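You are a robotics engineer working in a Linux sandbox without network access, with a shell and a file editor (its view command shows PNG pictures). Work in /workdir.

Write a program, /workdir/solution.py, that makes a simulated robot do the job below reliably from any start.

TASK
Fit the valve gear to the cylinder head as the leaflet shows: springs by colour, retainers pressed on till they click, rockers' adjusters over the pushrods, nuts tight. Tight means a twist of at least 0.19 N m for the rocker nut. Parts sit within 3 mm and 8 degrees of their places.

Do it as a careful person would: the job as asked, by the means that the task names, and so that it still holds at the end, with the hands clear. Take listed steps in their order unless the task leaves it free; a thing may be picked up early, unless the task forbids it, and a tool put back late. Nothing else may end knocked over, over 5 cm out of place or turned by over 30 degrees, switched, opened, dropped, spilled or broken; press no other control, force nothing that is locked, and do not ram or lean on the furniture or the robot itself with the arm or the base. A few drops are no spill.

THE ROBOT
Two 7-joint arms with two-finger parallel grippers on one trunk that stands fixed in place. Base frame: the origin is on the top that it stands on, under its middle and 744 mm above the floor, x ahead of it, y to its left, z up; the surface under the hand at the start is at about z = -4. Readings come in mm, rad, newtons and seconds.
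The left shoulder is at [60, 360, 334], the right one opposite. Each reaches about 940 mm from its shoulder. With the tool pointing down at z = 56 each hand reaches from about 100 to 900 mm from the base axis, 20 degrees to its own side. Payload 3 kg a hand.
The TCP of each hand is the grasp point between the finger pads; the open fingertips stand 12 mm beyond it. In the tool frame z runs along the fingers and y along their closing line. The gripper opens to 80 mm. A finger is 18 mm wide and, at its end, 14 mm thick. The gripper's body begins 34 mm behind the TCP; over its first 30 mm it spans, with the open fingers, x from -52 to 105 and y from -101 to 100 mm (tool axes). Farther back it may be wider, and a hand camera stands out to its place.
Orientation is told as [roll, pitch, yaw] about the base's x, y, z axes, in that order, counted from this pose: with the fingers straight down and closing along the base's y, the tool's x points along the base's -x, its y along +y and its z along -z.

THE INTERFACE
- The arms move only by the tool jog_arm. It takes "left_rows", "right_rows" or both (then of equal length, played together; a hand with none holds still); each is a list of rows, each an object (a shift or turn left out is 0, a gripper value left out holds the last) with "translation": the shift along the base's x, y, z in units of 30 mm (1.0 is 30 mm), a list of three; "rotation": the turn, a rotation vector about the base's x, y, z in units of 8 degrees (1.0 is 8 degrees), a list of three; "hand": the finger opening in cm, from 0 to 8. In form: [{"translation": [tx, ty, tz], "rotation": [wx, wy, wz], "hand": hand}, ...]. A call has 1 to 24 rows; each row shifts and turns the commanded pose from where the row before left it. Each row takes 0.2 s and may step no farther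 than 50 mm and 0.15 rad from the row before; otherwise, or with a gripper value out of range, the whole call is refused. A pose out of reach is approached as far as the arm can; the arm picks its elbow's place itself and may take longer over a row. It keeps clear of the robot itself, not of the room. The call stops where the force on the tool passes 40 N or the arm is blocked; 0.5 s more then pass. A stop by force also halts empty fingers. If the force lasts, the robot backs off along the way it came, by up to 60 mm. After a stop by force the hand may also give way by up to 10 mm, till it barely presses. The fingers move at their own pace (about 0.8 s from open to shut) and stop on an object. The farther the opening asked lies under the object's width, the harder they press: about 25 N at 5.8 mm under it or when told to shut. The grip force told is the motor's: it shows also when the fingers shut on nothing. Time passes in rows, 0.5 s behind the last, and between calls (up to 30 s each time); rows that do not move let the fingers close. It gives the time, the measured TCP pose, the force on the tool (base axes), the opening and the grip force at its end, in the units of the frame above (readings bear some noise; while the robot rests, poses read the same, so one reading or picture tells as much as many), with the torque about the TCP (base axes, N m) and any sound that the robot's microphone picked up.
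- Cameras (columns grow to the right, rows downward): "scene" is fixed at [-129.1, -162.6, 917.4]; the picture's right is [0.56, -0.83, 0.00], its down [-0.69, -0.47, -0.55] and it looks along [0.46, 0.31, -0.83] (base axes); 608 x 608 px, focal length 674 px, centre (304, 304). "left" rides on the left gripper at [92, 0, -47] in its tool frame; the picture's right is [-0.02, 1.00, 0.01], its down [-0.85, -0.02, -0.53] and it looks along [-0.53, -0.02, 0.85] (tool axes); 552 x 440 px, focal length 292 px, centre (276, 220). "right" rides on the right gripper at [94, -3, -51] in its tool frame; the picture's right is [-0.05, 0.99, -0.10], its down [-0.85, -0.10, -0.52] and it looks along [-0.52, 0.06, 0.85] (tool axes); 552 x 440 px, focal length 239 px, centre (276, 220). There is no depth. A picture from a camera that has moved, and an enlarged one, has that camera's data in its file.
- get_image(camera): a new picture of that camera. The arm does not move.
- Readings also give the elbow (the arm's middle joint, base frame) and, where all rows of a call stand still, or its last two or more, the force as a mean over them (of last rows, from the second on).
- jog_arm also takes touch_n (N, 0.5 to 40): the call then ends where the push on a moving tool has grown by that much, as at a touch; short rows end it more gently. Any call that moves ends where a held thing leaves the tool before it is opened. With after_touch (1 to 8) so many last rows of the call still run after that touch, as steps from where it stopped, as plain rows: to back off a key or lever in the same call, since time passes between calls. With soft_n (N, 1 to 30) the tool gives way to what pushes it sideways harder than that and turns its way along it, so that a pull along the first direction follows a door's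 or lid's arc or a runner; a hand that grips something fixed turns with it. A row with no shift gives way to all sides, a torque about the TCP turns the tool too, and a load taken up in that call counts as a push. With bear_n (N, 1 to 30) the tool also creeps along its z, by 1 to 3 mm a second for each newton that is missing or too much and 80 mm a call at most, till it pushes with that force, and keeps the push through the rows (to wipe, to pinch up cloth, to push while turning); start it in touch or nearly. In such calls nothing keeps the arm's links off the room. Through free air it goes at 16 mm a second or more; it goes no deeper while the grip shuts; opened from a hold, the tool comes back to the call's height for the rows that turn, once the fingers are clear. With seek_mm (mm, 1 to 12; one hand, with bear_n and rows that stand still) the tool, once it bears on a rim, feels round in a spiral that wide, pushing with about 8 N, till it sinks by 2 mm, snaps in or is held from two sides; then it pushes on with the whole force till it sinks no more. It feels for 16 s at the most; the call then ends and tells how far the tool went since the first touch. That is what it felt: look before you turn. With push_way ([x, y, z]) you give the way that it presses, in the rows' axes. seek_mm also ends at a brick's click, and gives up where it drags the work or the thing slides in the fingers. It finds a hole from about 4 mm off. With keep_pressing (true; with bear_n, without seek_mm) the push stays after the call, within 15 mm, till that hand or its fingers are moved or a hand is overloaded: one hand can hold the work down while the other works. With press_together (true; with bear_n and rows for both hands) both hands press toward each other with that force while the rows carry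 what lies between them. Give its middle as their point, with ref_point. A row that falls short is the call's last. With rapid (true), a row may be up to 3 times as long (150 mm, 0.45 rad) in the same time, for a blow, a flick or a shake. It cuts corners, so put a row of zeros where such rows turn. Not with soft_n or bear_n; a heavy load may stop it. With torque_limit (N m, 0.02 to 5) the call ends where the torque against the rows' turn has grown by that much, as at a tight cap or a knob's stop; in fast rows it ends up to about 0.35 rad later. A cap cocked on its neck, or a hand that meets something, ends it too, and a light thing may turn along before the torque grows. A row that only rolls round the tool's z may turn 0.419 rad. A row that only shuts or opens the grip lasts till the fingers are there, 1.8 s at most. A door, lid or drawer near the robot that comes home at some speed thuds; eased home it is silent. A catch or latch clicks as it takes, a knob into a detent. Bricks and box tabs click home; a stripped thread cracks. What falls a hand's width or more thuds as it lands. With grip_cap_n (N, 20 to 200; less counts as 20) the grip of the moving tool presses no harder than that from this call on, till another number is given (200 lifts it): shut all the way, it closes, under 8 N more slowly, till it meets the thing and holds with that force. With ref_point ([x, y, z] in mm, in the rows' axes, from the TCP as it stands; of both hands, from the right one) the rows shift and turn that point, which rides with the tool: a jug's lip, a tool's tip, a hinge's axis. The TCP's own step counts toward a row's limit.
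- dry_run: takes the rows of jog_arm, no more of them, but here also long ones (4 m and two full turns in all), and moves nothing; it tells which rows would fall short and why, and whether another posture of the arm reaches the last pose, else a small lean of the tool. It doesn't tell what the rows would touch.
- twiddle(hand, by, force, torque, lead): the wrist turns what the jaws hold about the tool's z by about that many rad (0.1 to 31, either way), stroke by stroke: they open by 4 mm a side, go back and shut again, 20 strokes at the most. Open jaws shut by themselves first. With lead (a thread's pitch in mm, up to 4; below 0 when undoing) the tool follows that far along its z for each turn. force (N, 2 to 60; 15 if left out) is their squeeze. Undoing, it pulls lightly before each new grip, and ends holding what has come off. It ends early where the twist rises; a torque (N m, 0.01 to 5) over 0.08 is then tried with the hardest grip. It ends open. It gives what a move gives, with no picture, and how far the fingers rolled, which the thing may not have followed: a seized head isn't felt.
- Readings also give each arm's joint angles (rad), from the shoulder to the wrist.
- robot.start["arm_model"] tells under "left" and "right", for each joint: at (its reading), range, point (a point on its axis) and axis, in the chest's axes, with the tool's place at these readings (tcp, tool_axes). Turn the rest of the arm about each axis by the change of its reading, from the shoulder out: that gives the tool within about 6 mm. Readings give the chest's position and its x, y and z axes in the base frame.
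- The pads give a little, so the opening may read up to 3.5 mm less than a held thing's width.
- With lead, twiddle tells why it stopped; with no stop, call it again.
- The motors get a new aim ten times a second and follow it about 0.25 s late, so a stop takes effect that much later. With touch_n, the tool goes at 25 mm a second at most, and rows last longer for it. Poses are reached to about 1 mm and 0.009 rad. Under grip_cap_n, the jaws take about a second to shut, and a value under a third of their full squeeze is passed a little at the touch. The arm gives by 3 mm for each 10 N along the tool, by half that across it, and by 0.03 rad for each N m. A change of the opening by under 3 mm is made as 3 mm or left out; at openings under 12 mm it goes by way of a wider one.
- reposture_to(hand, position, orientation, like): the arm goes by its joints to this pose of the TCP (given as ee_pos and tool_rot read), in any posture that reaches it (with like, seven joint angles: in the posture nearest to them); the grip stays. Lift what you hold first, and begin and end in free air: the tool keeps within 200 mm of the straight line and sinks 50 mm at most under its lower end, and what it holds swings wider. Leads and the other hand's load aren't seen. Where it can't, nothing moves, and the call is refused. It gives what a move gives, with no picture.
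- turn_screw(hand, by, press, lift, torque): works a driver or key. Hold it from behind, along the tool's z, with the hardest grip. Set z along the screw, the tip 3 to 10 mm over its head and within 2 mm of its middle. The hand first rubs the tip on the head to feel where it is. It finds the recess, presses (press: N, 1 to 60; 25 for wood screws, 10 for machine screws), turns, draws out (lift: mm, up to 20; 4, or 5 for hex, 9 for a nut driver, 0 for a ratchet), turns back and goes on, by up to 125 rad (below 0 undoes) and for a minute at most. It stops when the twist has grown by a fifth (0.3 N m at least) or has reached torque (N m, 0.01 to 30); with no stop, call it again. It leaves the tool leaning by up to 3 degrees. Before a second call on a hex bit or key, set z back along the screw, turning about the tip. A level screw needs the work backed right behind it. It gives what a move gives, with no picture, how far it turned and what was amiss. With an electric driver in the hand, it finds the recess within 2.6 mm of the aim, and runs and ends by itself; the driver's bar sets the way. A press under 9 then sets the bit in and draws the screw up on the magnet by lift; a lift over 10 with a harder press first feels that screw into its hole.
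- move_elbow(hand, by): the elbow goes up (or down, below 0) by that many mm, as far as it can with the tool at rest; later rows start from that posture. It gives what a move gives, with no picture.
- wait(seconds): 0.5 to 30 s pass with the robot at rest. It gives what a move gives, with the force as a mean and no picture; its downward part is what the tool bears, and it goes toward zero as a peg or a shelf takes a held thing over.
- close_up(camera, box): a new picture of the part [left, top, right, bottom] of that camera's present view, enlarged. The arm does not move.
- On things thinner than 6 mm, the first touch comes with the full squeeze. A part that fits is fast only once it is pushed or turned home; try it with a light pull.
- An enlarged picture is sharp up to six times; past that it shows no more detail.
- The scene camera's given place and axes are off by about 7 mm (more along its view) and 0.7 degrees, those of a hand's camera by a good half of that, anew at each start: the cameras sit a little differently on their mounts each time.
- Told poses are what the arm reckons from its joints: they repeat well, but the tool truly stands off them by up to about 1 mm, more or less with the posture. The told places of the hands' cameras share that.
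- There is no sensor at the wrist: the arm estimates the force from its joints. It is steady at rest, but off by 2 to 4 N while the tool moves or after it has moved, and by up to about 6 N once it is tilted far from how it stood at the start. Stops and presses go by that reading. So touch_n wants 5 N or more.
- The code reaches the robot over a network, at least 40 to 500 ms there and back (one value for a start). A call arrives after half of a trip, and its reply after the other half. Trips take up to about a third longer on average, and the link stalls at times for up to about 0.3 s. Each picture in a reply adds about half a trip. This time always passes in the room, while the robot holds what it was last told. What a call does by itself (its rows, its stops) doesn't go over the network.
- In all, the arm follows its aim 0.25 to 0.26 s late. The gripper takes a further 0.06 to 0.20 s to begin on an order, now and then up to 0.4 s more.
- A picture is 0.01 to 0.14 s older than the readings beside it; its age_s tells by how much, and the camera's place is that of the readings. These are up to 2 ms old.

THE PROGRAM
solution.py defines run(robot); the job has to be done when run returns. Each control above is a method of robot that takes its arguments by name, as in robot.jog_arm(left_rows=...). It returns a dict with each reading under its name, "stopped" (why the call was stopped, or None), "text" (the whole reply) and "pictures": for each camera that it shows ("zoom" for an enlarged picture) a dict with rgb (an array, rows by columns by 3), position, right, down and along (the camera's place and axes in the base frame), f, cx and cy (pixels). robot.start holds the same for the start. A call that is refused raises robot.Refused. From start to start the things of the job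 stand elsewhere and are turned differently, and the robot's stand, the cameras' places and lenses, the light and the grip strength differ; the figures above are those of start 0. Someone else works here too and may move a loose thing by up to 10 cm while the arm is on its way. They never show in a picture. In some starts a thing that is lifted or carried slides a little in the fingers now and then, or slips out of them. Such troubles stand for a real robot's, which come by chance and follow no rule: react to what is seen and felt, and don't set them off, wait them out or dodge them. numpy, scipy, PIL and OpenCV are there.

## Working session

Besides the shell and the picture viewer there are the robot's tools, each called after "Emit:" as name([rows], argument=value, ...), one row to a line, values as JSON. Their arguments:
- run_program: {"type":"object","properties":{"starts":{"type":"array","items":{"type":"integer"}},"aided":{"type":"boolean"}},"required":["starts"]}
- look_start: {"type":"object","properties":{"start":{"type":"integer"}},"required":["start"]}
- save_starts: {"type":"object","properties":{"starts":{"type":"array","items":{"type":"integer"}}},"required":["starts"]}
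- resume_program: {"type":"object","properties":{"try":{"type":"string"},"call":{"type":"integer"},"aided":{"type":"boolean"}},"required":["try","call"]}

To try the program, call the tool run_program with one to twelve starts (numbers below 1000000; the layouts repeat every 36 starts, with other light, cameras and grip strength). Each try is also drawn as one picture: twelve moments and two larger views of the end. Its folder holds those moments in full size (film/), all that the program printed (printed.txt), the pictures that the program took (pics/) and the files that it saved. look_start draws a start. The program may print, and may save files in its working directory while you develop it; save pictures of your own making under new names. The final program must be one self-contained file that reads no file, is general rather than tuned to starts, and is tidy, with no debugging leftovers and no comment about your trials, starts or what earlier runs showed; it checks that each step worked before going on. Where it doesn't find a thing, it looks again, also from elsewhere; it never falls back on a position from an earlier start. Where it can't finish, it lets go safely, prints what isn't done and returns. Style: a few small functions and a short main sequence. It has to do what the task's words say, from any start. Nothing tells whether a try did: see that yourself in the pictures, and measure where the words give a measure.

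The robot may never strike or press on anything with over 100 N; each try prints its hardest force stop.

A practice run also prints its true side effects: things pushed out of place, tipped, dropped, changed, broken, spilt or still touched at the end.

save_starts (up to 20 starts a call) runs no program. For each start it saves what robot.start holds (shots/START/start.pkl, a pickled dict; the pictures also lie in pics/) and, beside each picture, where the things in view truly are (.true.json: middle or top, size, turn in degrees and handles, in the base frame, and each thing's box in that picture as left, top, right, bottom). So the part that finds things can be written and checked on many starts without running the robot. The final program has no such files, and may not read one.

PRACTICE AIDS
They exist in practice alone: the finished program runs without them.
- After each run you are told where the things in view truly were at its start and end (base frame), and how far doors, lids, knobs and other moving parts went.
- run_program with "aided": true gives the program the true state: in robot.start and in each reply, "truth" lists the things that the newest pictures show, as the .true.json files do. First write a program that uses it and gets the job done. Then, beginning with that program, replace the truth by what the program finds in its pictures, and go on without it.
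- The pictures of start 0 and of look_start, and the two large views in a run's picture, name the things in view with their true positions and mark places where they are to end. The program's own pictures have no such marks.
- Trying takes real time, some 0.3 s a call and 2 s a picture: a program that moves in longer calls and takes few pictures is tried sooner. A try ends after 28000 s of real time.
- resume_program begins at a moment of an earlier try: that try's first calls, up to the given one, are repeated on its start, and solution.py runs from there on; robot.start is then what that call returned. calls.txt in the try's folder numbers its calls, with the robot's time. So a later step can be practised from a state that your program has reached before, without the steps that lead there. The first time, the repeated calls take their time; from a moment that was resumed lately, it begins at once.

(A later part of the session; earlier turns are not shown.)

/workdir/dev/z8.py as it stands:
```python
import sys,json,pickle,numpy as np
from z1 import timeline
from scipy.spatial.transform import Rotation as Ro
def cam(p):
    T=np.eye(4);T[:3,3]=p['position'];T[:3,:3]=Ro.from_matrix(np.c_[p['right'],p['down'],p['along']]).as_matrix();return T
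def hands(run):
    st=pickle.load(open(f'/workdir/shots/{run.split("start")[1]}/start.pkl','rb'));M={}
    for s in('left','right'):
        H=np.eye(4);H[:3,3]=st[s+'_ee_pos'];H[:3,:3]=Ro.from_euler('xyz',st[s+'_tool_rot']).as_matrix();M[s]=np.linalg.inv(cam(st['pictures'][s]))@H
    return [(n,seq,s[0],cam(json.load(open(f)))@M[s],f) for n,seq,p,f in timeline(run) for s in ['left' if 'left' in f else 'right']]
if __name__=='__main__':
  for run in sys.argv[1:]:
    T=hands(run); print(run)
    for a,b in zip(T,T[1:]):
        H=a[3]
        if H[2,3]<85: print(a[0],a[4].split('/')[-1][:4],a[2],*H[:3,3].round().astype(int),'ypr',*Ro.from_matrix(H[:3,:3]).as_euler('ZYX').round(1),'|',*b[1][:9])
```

View /workdir/view/a.png

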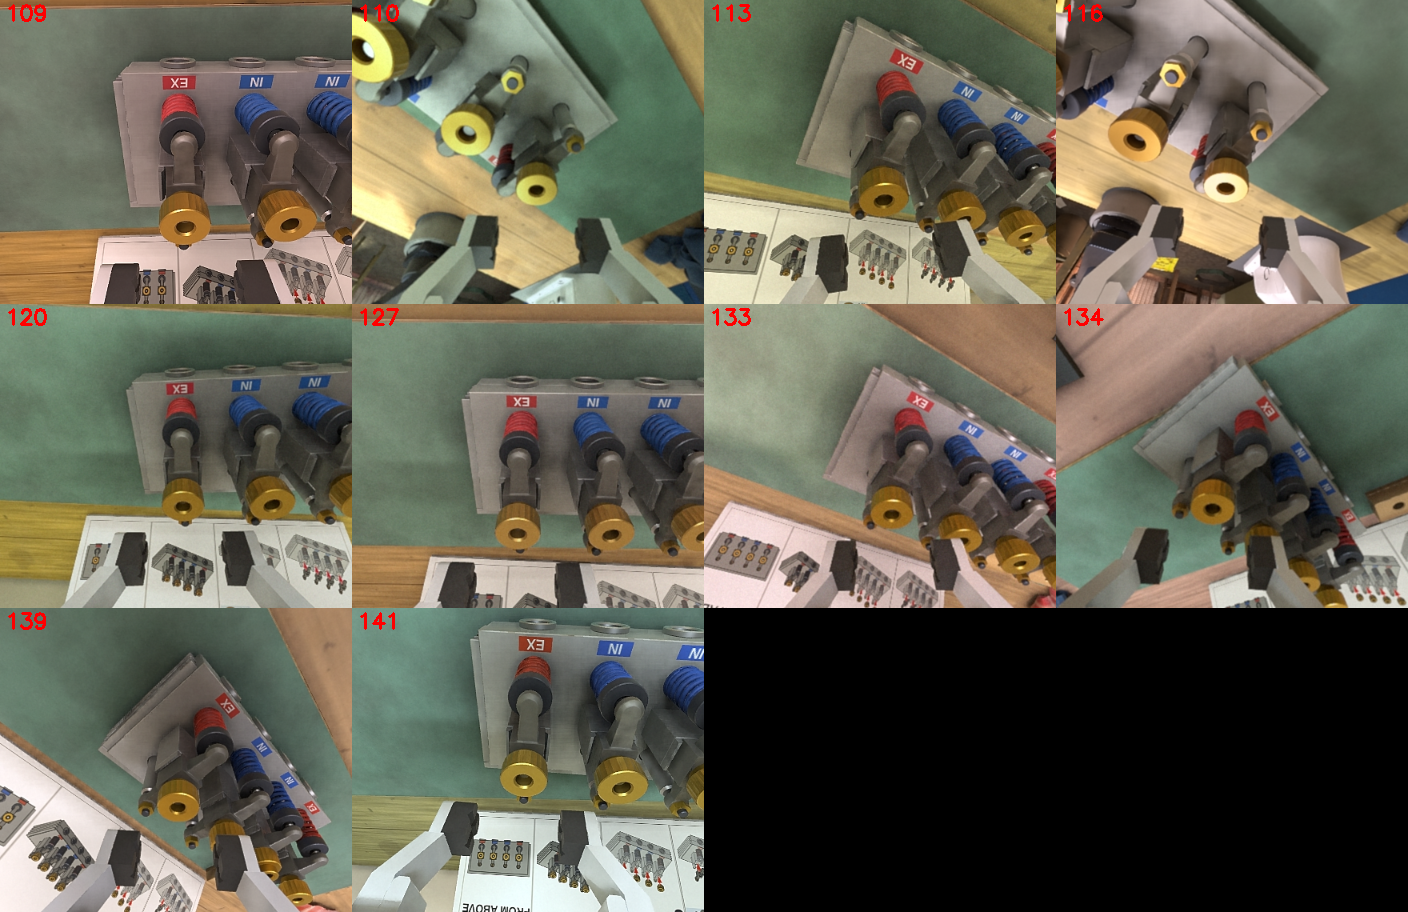

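```bash
cd /workdir; export OMP_NUM_THREADS=1 OPENBLAS_NUM_THREADS=1; nohup python3 dev/z2.py 059_start139 > /tmp/a.out 2>&1 &
cd /workdir; python3 - <<'E'
import cv2,glob,numpy as np
ims=[]
for n in (681,695,724,766,906,1054,1067,1096):
    f=glob.glob(f'runs/059_start139/pics/{n}_*.png')[0]; im=cv2.resize(cv2.imread(f),(386,308)); cv2.putText(im,str(n),(5,20),0,.7,(0,0,255),2); ims.append(im)
cv2.imwrite('view/a.png',np.vstack([np.hstack(ims[:4]),np.hstack(ims[4:])]))
E
python3 dev/z8.py 059_start109 059_start120 | awk '{ if ($1 ~ /start/ || $16>=1.7 || $15>=1.6) print }' | head -30; sed -n '/^class Grip/,/^def release/p' src/g_plan.py | head -70
```

```text
059_start109
448 498_ l 180 442 42 ypr 1.4 0.9 -0.0 | 1.3 2.9 1.4 1.4 1.9 3.3 2.4 0.9 dr0.2
461 511_ l 180 441 41 ypr 1.4 0.8 -0.0 | 1.5 2.7 1.3 1.4 1.9 3.1 2.6 3.3 re1.5
551 605_ r 423 149 51 ypr -0.1 0.1 0.0 | 1.6 2.7 1.6 1.5 1.9 2.7 10.3 4.5 re1.7
570 624_ l 424 148 50 ypr -0.1 0.1 -0.0 | 1.2 2.6 1.4 1.3 1.9 1.9 11.3 5.5 0.9
586 641_ l 389 151 50 ypr 3.1 0.1 0.0 | 1.3 2.7 2.3 1.3 1.8 1.7
910 972_ r 158 109 41 ypr -3.1 0.4 -0.0 | 1.3 2.7 1.4 1.6 2.0 2.4 4.2 5.6 0.9
059_start120
121 148_ l 434 412 70 ypr -1.4 -0.0 0.0 | 1.6 2.9 2.2 1.4 1.7 0.7 2.1 1.6
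138 167_ l 403 319 70 ypr -0.6 -0.0 0.0 | 1.4 2.8 2.3 1.2 1.7 1.8
209 245_ l 360 219 71 ypr -2.3 -0.0 -0.0 | 1.6 2.8 2.2 1.2 1.7 1.6
293 334_ r 320 274 49 ypr -2.1 0.0 -0.0 | 1.6 2.9 1.8 1.4 1.7 3.4
330 374_ r 284 337 48 ypr 2.0 -0.0 -0.0 | 1.3 2.9 1.8 1.4 1.7 3.8
366 411_ r 308 217 49 ypr -1.8 -0.2 -0.0 | 1.4 2.8 1.8 1.4 1.7 3.2
595 649_ l 178 15 37 ypr -2.8 0.3 0.1 | 1.6 2.5 1.7 1.6 2.0 2.1 6.9 5.8 1.0
617 672_ r 178 15 37 ypr -2.8 0.3 0.1 | 1.6 2.8 1.5 1.3 2.1 2.2 6.7 5.6 1.1
633 688_ r 179 17 41 ypr 0.3 0.1 -0.0 | 1.7 2.8 1.9 1.2 1.7 2.0
661 717_ r 387 -209 53 ypr 1.6 -0.0 -0.0 | 1.6 2.8 2.2 1.7 1.6 1.8
693 750_ r 163 -240 51 ypr 1.5 0.9 -0.0 | 1.8 3.0 2.2 1.4 1.7 3.4
719 777_ r 388 -282 52 ypr 1.0 0.0 0.0 | 1.4 2.9 2.4 1.2 1.7 1.8
758 817_ l 233 -160 55 ypr -1.3 0.0 -0.0 | 1.6 2.8 1.8 1.4 1.7 2.6
838 900_ l 247 -223 55 ypr -1.0 -0.0 -0.0 | 1.5 2.9 1.8 1.2 1.7 3.2
914 978_ l 273 -262 54 ypr -1.9 0.0 -0.0 | 1.3 2.9 1.8 1.4 1.7 3.4
1026 1093 l 227 -42 55 ypr -0.2 -0.0 0.0 | 1.6 2.9 1.8 1.2 1.7 1.8
class Grip:
    """A hand's pose at a part, and the part in the hand's frame as the shut fingers will hold it."""

    def __init__(self, bench, part, hand, cost):
        def breadth(pose, reach, depth=12):
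            x, y, z = apply(pose, points[abs(points[:, 1]) < 13 * bench.scale]).T
            return 2 * abs(y[(abs(x) < reach) & (z > -depth)]).max(initial=0)

        points = bench.shapes[part.kind].points
        self.part, self.hand, self.cost = part, hand, cost + 1.5 * np.arccos(min(hand[2, 2], 1))
        self.held = part.at(inv(hand) @ frame(part.place) @ squared(part, hand[:3, 1]))
        if not part.sided and self.held.pose[2, 2] < 0:
            self.held.pose = self.held.pose @ turned(y=np.pi)
        self.width, self.span = breadth(inv(hand) @ part.pose, 13.5), breadth(self.held.pose, 9)
        self.firm = self.span > 0.965 * breadth(self.held.pose, np.inf, np.inf)


def cheapest(options, surcharge):
    """The best of the (cost, ...) options, or an endless cost alone. The surcharge is reckoned only where it matters."""
    heap = [(cost, n, False, option) for n, (cost, *option) in enumerate(options)]
    heapq.heapify(heap)
    while heap and heap[0][0] < np.inf:
        cost, n, complete, option = heapq.heappop(heap)
        if complete:
            return cost, *option
        heapq.heappush(heap, (cost + surcharge(*option), n, True, option))
    return np.inf,


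def chosen(plan):
    log('ranked', round(plan[0], 1))  # dev
    if plan[0] == np.inf:
        raise Trouble("no free way was found")
    return plan[1:]


def level_hand(closing):
    """The most upright hand that closes along this line."""
    pose, x = np.eye(4), unit(np.cross(closing, UP))
    pose[:3, :3] = np.c_[x, closing, np.cross(x, closing)]
    return pose


def squared(part, closing):
    """The part's attitude once pads that close along this line have turned it to face them."""
    pose = frame(-part.place) @ part.pose
    if part.kind != "rocker":
        pose = pose @ turned(z=np.arctan2(-closing @ pose[:3, 0], closing @ pose[:3, 1]))
    face = max((sign * axis for axis in pose[:3, :3].T for sign in (1, -1)), key=closing.dot)
    return frame(turn=np.cross(face, closing) / np.sinc(np.arccos(min(face @ closing, 1)) / np.pi)) @ pose


def off_floor(hand, floor):
    return shifted(z=max(floor + 1.7 - apply(hand, box(-9, 9, -28, 28, -12, 0))[:, 2].min(), 0)) @ hand


def closing_lines(part):
    """The lines along which the fingers can close across a part, with their costs. A skew one turns the part."""
    axis = part.pose[:3, 1 if part.kind == "rocker" else 2]
    if abs(axis[2]) > 0.98:
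        from_foot = np.arctan2(part.place[1] - np.copysign(354, part.place[1]), part.place[0] - 60)
        return [(turned(z=from_foot + angle)[:3, 1], 0) for angle in np.arange(24) * np.pi / 12]
    return [(apply(turned(z=angle + skew), unit(np.cross(axis, UP))), 25 * abs(skew)) for angle in (0, np.pi) for skew in (0, 0.35, -0.35)]


def side_grips(bench, part):
    """Grips across the part's axis: deep ones, shallow ones and ones that spare the mat's edge."""
    floor, top = bench.points(part)[:, 2].min(), apply(part.pose, bench.shapes[part.kind].solids[0])[:, 2].max()
    by_edge = floor + 5 < bench.board and norm(bench.mat - part.place, axis=1).min() < 35
    for closing, cost in closing_lines(part):
```

View /workdir/view/a.png

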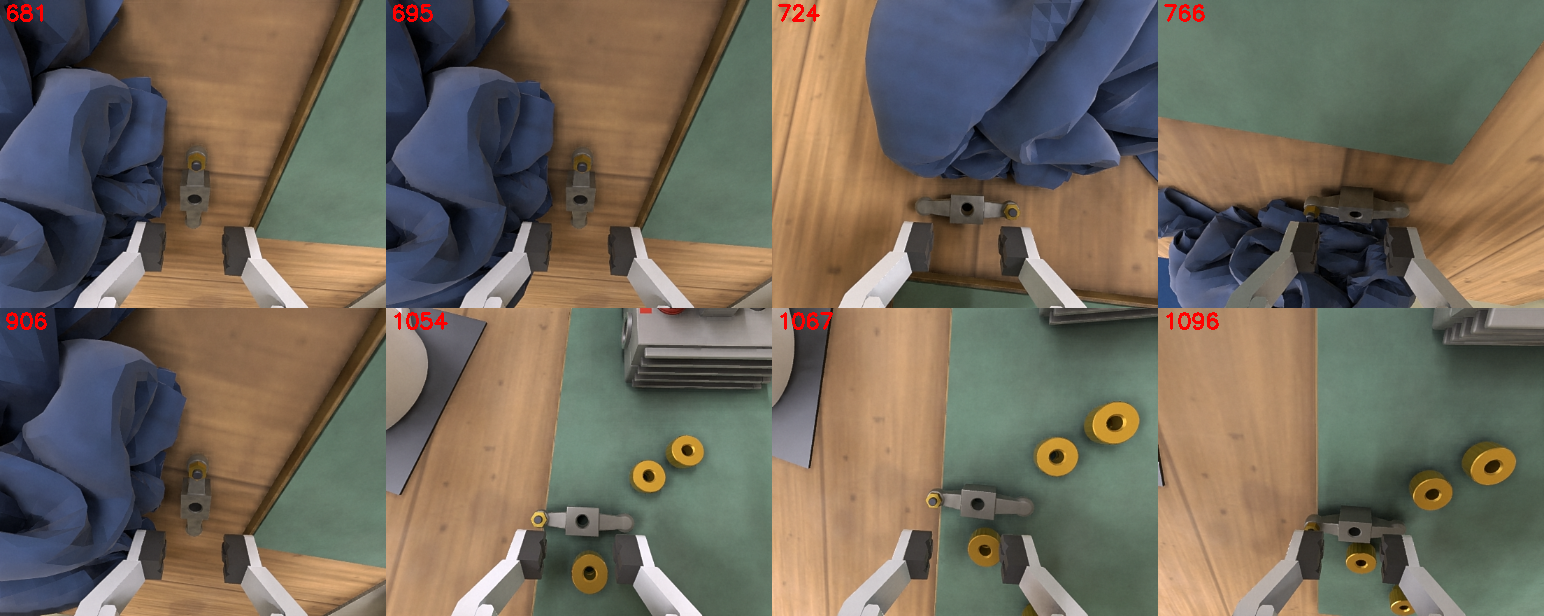

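```bash
cd /workdir; cmp solution.py dev/final_v2.py && echo same; ls runs | tail -12; cat runs/059_start139/printed.txt | head -80
```

```text
same
057_start105
058_start105
059_start109
059_start110
059_start113
059_start116
059_start120
059_start127
059_start133
059_start134
059_start139
059_start141
Trying again, as stopped in row 6 (right hand): the held thing left the tool; the commanded pose is now the measured one.
Trying again, as the fingers met something.
Trying again, as the fingers met something.
Trying again, as the fingers met something.
Trying again, as the fingers met something.
Trying again, as the fingers met something.
Trying again, as the fingers met something.
Trying again, as the fingers met something.
Trying again, as the fingers met something.
Trying again, as the part slipped out of the fingers.
Trying again, as the fingers met something.
Trying again, as the fingers met something.
Trying again, as the fingers met something.
Trying again, as stopped in row 20 (right hand): the held thing left the tool; the commanded pose is now the measured one.
Trying again, as the place was out of reach.
Trying again, as the part slipped out of the fingers.
Trying again, as stopped in row 3 (right hand): the held thing left the tool; the commanded pose is now the measured one.
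Trying again, as the fingers met something.
Trying again, as the fingers met something.
Trying again, as the fingers met something.
Trying again, as stopped in row 4 (right hand): the held thing left the tool; the commanded pose is now the measured one.
```

```bash
cd /workdir; cat src/g_plan.py
```

```text
# ---------------------------------------------------------------- planning

PITCHES = (-0.3, -0.15, 0, 0.07, 0.15, 0.3, 0.45, 0.6, 0.7, 0.8, 0.86, 0.91, 0.95)
REGRIP = 10


class Grip:
    """A hand's pose at a part, and the part in the hand's frame as the shut fingers will hold it."""

    def __init__(self, bench, part, hand, cost):
        def breadth(pose, reach, depth=12):
            x, y, z = apply(pose, points[abs(points[:, 1]) < 13 * bench.scale]).T
            return 2 * abs(y[(abs(x) < reach) & (z > -depth)]).max(initial=0)

        points = bench.shapes[part.kind].points
        self.part, self.hand, self.cost = part, hand, cost + 1.5 * np.arccos(min(hand[2, 2], 1))
        self.held = part.at(inv(hand) @ frame(part.place) @ squared(part, hand[:3, 1]))
        if not part.sided and self.held.pose[2, 2] < 0:
            self.held.pose = self.held.pose @ turned(y=np.pi)
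        self.width, self.span = breadth(inv(hand) @ part.pose, 13.5), breadth(self.held.pose, 9)
        self.firm = self.span > 0.965 * breadth(self.held.pose, np.inf, np.inf)


def cheapest(options, surcharge):
    """The best of the (cost, ...) options, or an endless cost alone. The surcharge is reckoned only where it matters."""
    heap = [(cost, n, False, option) for n, (cost, *option) in enumerate(options)]
    heapq.heapify(heap)
    while heap and heap[0][0] < np.inf:
        cost, n, complete, option = heapq.heappop(heap)
        if complete:
            return cost, *option
        heapq.heappush(heap, (cost + surcharge(*option), n, True, option))
    return np.inf,


def chosen(plan):
    log('ranked', round(plan[0], 1))  # dev
    if plan[0] == np.inf:
        raise Trouble("no free way was found")
    return plan[1:]


def level_hand(closing):
    """The most upright hand that closes along this line."""
    pose, x = np.eye(4), unit(np.cross(closing, UP))
    pose[:3, :3] = np.c_[x, closing, np.cross(x, closing)]
    return pose


def squared(part, closing):
    """The part's attitude once pads that close along this line have turned it to face them."""
    pose = frame(-part.place) @ part.pose
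    if part.kind != "rocker":
        pose = pose @ turned(z=np.arctan2(-closing @ pose[:3, 0], closing @ pose[:3, 1]))
    face = max((sign * axis for axis in pose[:3, :3].T for sign in (1, -1)), key=closing.dot)
    return frame(turn=np.cross(face, closing) / np.sinc(np.arccos(min(face @ closing, 1)) / np.pi)) @ pose


def off_floor(hand, floor):
    return shifted(z=max(floor + 1.7 - apply(hand, box(-9, 9, -28, 28, -12, 0))[:, 2].min(), 0)) @ hand


def closing_lines(part):
    """The lines along which the fingers can close across a part, with their costs. A skew one turns the part."""
    axis = part.pose[:3, 1 if part.kind == "rocker" else 2]
    if abs(axis[2]) > 0.98:
        from_foot = np.arctan2(part.place[1] - np.copysign(354, part.place[1]), part.place[0] - 60)
        return [(turned(z=from_foot + angle)[:3, 1], 0) for angle in np.arange(24) * np.pi / 12]
    return [(apply(turned(z=angle + skew), unit(np.cross(axis, UP))), 25 * abs(skew)) for angle in (0, np.pi) for skew in (0, 0.35, -0.35)]


def side_grips(bench, part):
    """Grips across the part's axis: deep ones, shallow ones and ones that spare the mat's edge."""
    floor, top = bench.points(part)[:, 2].min(), apply(part.pose, bench.shapes[part.kind].solids[0])[:, 2].max()
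    by_edge = floor + 5 < bench.board and norm(bench.mat - part.place, axis=1).min() < 35
    for closing, cost in closing_lines(part):
        level, axis = level_hand(closing), squared(part, closing)[:3, 2]
        x, _, z = axis @ level[:3, :3]
        for pitch in {*PITCHES, np.clip(np.arctan(x / (z + 1e-9)), PITCHES[0], PITCHES[-1]).round(2)}:
            hand = level @ turned(y=pitch)
            pad = axis @ hand[:3, :3] * (1, 0, 1) * (HOLD[part.kind] * bench.scale + 6)
            if part.kind not in ("rocker", "nut") and pad[2] < 0:
                pad = -pad
            hand = off_floor(frame(part.place) @ hand @ frame(pad + 6 * UP), floor)
            yield Grip(bench, part, hand, cost)
            yield Grip(bench, part, off_floor(hand, top - 6.7), cost + 6 + 6 * abs(pitch))
            if by_edge:
                yield from (Grip(bench, part, frame(aside * level[:3, 0]) @ hand, cost + 4) for aside in (-4.5, 4.5))
            if by_edge and bench.board < top - 6.7:
                yield Grip(bench, part, off_floor(hand, bench.board - 0.5), cost + 6)


def shoulder_grips(bench, part):
    """Grips along a rocker, on the strips of its boss that the arms leave free."""
    own = apply(part.pose, bench.shapes["rocker"].points)
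    face = apply(part.pose, bench.scale * np.mgrid[-9.75:10:0.5, 0:1, -8.5:9].reshape(3, -1).T)
    for sign, pitch, aside in itertools.product((1, -1), PITCHES, np.arange(-17.5, 18, 0.7)):
        hand = frame(part.place) @ level_hand(sign * part.pose[:3, 1]) @ turned(y=pitch) @ shifted(x=aside)
        x, y, z = apply(inv(hand), own).T
        depth = z[(abs(x) < 9.2) & (abs(y) > 13 * bench.scale)].max(initial=-6)
        hand = off_floor(hand @ shifted(z=10.8 + depth), own[:, 2].min())
        x, _, z = apply(inv(hand), face).T
        overlap = np.mean((abs(x) < 9) & (z > -11.3))
        if overlap > 0.06:
            yield Grip(bench, part, hand, 0.8 / overlap)


def grips(bench, part):
    across = [grip for grip in side_grips(bench, part) if grip.firm]
    return across + list(shoulder_grips(bench, part)) if part.kind == "rocker" else across


def is_ready(held):
    """Whether a part lies in the hand the way it can be fitted."""
    return held.lean < 0.2 and (held.kind != "rocker" or abs(held.pose[1, 0]) > 0.9)


def resting_pitch(held):
    """The pitch of the hand that brings the held part nearest to upright."""
    return np.clip(np.arctan2(-held.pose[0, 2], held.pose[2, 2]), *((-0.7, 1.28) if held.kind == "pushrod" else (-0.4, 0.95)))


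def release(bench, held, pitch):
    """The cost of letting a part go at this pitch, and the hand's pose from the spot. A quarter turn left costs two grips."""
    part = held.at(turned(y=pitch) @ held.pose)
    hand = shifted(-part.place[0], 0, -apply(part.pose, bench.shapes[held.kind].corners)[:, 2].min()) @ turned(y=pitch)
    fall, on_end = distance(hand, off_floor(hand, -1)), abs(part.pose[2, 1]) * (held.kind == "rocker")
    turns = np.searchsorted(RIGHTING[held.kind], part.lean)
    return 5 * part.lean + 2 * REGRIP * turns + 30 * on_end + 0.5 * fall ** 2, off_floor(hand, -1)


def route(bench, arm, goal, rise=30):
    """The poses by which a hand comes to a goal: in the lane, high above the goal and just above it."""
    hover = arm.pushed_out(shifted(z=bench.lane - goal[2, 3]) @ goal, 305)
    lane = arm.pushed_out(frame((min(hover[0, 3], 380), hover[1, 3], bench.lane), yaw_of(goal) * UP))
    return [arm.drawn_in(lane), hover, arm.above(goal, min(rise, bench.lane - goal[2, 3]))]


def gripper_boxes(gap):
    """The low and high corners of boxes round the gripper's half at +y: finger, body, plug, camera and wrist."""
    g = gap / 2
    return np.array([[(-9, g, -12), (9, g + 14, 35)], [(-10, g + 4, 6), (10, g + 20, 35)],
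                     [(-11, g + 4, 15), (11, g + 26, 35)], [(-21, -101, 34), (21, 101, 110)],
                     [(21, -17, 43), (52, 17, 110)], [(-108, -22, 33), (-21, 22, 110)],
                     [(-55, -39, 110), (55, 39, 290)], [(-39, -55, 110), (39, 55, 290)]])


def hand_distances(hand, gap, points):
    """How far each nearby point lies outside the hand's boxes; below zero, inside."""
    local = apply(inv(hand), points)
    local[:, 1] = abs(local[:, 1])
    local = local[(abs(local - (-30, 0, 130)) < (115, 130, 175)).all(1)]
    beyond = np.array([np.maximum(low - local, local - high) for low, high in gripper_boxes(gap)])
    return (norm(np.maximum(beyond, 0), axis=2) + np.minimum(beyond.max(2), 0)).min(0)


def clearance(bench, hand, gap, points):
    """How far the hand stays from the points, and all of it but the fingers from the table."""
    lowest = apply(hand, np.vstack([box(*corners.T.ravel()) for corners in gripper_boxes(gap)[3:]]))[:, 2].min()
    return min(hand_distances(hand, gap, points).min(initial=30), lowest - bench.floor_under(hand))


def ranked_postures(bench, arm, goal, obstacles):
    """The (cost, posture) choices in which the arm can set out from the lane to the goal, the best first."""
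    path, swings = route(bench, arm, goal) + [goal], np.array([0, 0.7, -0.7, 1.4, -1.4])
    steps, misses = [arm.postures(path[0], swings)], []
    for pose in paced(path, 40):
        postures, miss = arm.chain.reach(steps[-1], pose)
        steps, misses = steps + [postures], misses + [miss]
    postures, other = np.vstack(steps), next(other for other in bench.arms if other is not arm)
    balls = arm.chain.balls(postures)
    spare = np.min([300 * np.minimum(postures - arm.chain.low, arm.chain.high - postures).min(1),
                    norm(balls[:, :3, None] - balls[:, None, 7:], axis=3).min((1, 2)) - 127,
                    norm(balls[:, 3:, None] - other.chain.balls(other.at_rest)[0], axis=3).min((1, 2)) - 148,
                    obstacles.query(balls[:, 3:9], distance_upper_bound=120)[0].min(1) - 58,
                    balls[..., 2].min(1) - bench.board - 60], 0).reshape(-1, len(swings)).min(0)
    costs = np.where((spare > 3) & (np.max(misses, 0) < 1), 25 / abs(spare) + 1.5 * abs(swings), np.inf)
    return [(costs[n], steps[0][n]) for n in np.argsort(costs)]


def crowding(bench, arm, goal, gap, obstacles):
    """A cost that grows as the arm, on its way to the goal, comes near other things or the ends of its joints.
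    The last bit of the way is felt, so as a last resort the hand's roomy boxes may graze something there."""
    room = clearance(bench, goal, gap, obstacles.data)
    if room < -3:
        return np.inf
    lane, hover, near = route(bench, arm, goal)
    passed = [blend(near, hover, share) for share in (0.2, 0.45, 0.7)] + [blend(hover, lane, n / 3) for n in range(4)]
    way = min(clearance(bench, pose, gap, obstacles.data) for pose in passed)
    if way <= 1:
        return np.inf
    cost = 15 / min(room, way) if room > 1 else 90 - 30 * room
    return cost + np.sqrt((hand_distances(goal, gap, bench.cloths) < 3).sum()) + ranked_postures(bench, arm, goal, obstacles)[0][0]


def free_stroke(bench, arm, hand):
    """How far the hand can turn clockwise from this pose."""
    def is_free(angle):
        return hand_distances(hand @ turned(z=-angle), 36, bench.leaflet).min(initial=30) > 8

    return max(itertools.takewhile(is_free, np.arange(0, arm.wrist(hand) + 2.4, 0.2)), default=0)


def fitting_hands(bench, arm, seat, held):
    """The (cost, arm, pose) options for a hand that has the held part in its seat."""
    for angle in [0] if seat.step == "rocker" else np.arange(24) * np.pi / 12:
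        hand = bench.seated(seat).pose @ turned(z=angle) @ inv(held.pose)
        if seat.step == "nut":
            cost = 12 / (free_stroke(bench, arm, hand) + 0.01)
        else:
            cost = 1 + hand[:3, 0] @ bench.head[:3, :3] @ seat.place / 100 + hand[:3, 0] @ bench.head[:3, 1] * seat.place[1] / 60
        yield max(cost, 0) + arm.strain(hand), arm, hand


def plan_drop(bench, options, gap):
    """The best of the (cost, arm, pose) options for a hand that brings a part."""
    obstacles = bench.obstacles()
    return cheapest(options, lambda arm, hand: crowding(bench, arm, hand, gap + 8, obstacles))


def plan_fit(bench, arm, seat, angle=0):
    """The best way for an arm to bring a part that it holds upright, and turned by the angle, to its seat."""
    held = Part(seat.kind, frame(-(HOLD[seat.kind] * bench.scale + 12) * UP, -angle * UP))
    options = fitting_hands(bench, arm, seat, held) if arm.radius(bench.seated(seat).pose) > 308 else []
    return plan_drop(bench, options, np.ptp(bench.shapes[seat.kind].corners[:, 0]))


def rate_seat(bench, seat):
    """Notes how hard it is for each arm to fit the part, for each way round that it can hold a rocker."""
    for arm, angle in itertools.product(bench.arms, (np.pi / 2, -np.pi / 2) if seat.step == "rocker" else [0]):
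        seat.costs[arm, angle] = plan_fit(bench, arm, seat, angle)[0]


def fitting_cost(arm, seat, held):
    angle = -np.copysign(np.pi / 2, held.pose[1, 0]) * (seat.step == "rocker")
    return seat.costs.get((arm, angle), np.inf) + 25 * held.lean if is_ready(held) else np.inf


def handover_cost(seat):
    return REGRIP + min(seat.costs.values(), default=0)


def pick_options(bench, seat, parts):
    for part in parts:
        for grip in grips(bench, part):
            pitches = resting_pitch(grip.held), np.arcsin(-grip.hand[2, 0])
            indirect = handover_cost(seat) + min(release(bench, grip.held, pitch)[0] for pitch in pitches)
            for arm in bench.arms:
                cost = grip.cost + arm.strain(grip.hand) + (arm is not bench.active) + 10 * max(SURE - part.merit, 0)
                cost += min(fitting_cost(arm, seat, grip.held), indirect)
                yield from ((cost + 9 / margin, arm, grip.hand, grip.width + margin, grip) for margin in (6, 12))


def plan_pick(bench, seat, parts):
    """The cost, the arm, its pose, the opening and the grip with which to take one of the parts for this seat."""
    obstacles = {part: bench.obstacles(part) for part in parts if part.kind == seat.kind}
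    return cheapest(pick_options(bench, seat, obstacles),
                    lambda arm, hand, gap, grip: crowding(bench, arm, hand, gap, obstacles[grip.part]))


def drag_options(bench, seat, part, obstacles):
    """The (cost, arm, pose, shift, part) options for shut fingertips that rest on a part and draw it into the open."""
    others, points = copy.copy(bench), bench.points(part)
    others.loose = [other for other in bench.loose if other is not part]
    top = np.r_[part.place[:2], points[norm((points - part.place)[:, :2], axis=1) < 12, 2].max()]
    for shift in (30 * turned(z=angle)[:3, 0] for angle in np.arange(10) * np.pi / 5):
        room = [obstacles.query(points + share * shift)[0].min() for share in np.linspace(0, 1, 7)]
        if min(room[1:]) > min(room[0], 5):
            after = min(plan_pick(others, seat, [part.at(frame(shift) @ part.pose)])[0], 150 - room[-1])
            for arm, yaw, pitch, lead in itertools.product(bench.arms, np.arange(24) * np.pi / 12, PITCHES[::2], (0, 0.2)):
                hand = frame(top + lead * shift, yaw * UP) @ turned(y=pitch) @ shifted(x=-9 * np.sign(pitch), z=12)
                yield after + 5 * abs(pitch) + 10 * lead + arm.strain(hand), arm, hand, frame(shift), part


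def plan_drag(bench, seat, parts):
    """The best way to draw a well seen part for this seat aside. One that stands tall would tip instead."""
    obstacles = {part: bench.obstacles(part) for part in parts
                 if part.kind == seat.kind and len(part.views) > 1 and np.ptp(bench.points(part)[:, 2]) < 31 * bench.scale}
    return cheapest((option for part in obstacles for option in drag_options(bench, seat, part, obstacles[part])),
                    lambda arm, hand, shift, part: max(crowding(bench, arm, pose, 0, obstacles[part]) for pose in (hand, shift @ hand)))


def hemmed_in(bench, seats):
    """The loose parts that will be much harder to take once these seats are filled, each with a seat of its kind."""
    later = copy.copy(bench)
    later.record(bench.fitted + seats)
    for part in bench.loose:
        seat = Seat(part.kind, 0)
        if seat.step != seats[0].step and distance(part.pose, bench.head) < 240:
            cost = plan_pick(later, seat, [part])[0]
            if cost > REGRIP + 8 and cost > plan_pick(bench, seat, [part])[0] + 8:
                yield seat, part


def free_spots(bench, seat, held):
    """Roomy places on the mat, with their costs."""
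    spots = bench.bare[cKDTree(bench.bare).query_ball_point(bench.bare, 25, return_length=True) > 53]
    spots = spots[np.unique((spots / 25).round(), axis=0, return_index=True)[1]]
    room = cKDTree(np.vstack([bench.obstacles().data, bench.cloths])[:, :2]).query(spots[:, :2])[0]
    room -= norm((bench.points(held) - held.place)[:, :2], axis=1).max()
    return [(120 / free + 3 * sum(norm(spot - used) < 50 for used in seat.rests), spot) for free, spot in zip(room, spots) if free > 5]


def onward_cost(bench, seat, spot, yaw):
    """How hard it is to bring a part that stands at this spot to its seat."""
    def strain(arm, angle):
        return arm.strain(frame(spot + 20 * UP, (yaw + angle if angle else arm.easy_yaw(spot)) * UP))

    return min((cost + 3 * strain(*way) + 2 * (way[0] is not bench.active) for way, cost in seat.costs.items()), default=0)


def resting_hands(bench, arm, seat):
    """The (cost, arm, pose) options for a hand that stands the held part on the mat."""
    yaw = np.arctan2(-arm.held.pose[0, 1], arm.held.pose[1, 1])
    stands = [(cost + onward_cost(bench, seat, spot, yaw + angle) + arm.strain(frame(spot, angle * UP)), frame(spot, angle * UP))
              for cost, spot in free_spots(bench, seat, arm.held) for angle in np.arange(12) * np.pi / 6]
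    for pitch in {*PITCHES, resting_pitch(arm.held)}:
        risk, hand = release(bench, arm.held, pitch)
        for cost, stand in heapq.nsmallest(250, stands, key=lambda option: option[0]):
            yield cost + risk + arm.strain(stand @ hand), arm, stand @ hand
```

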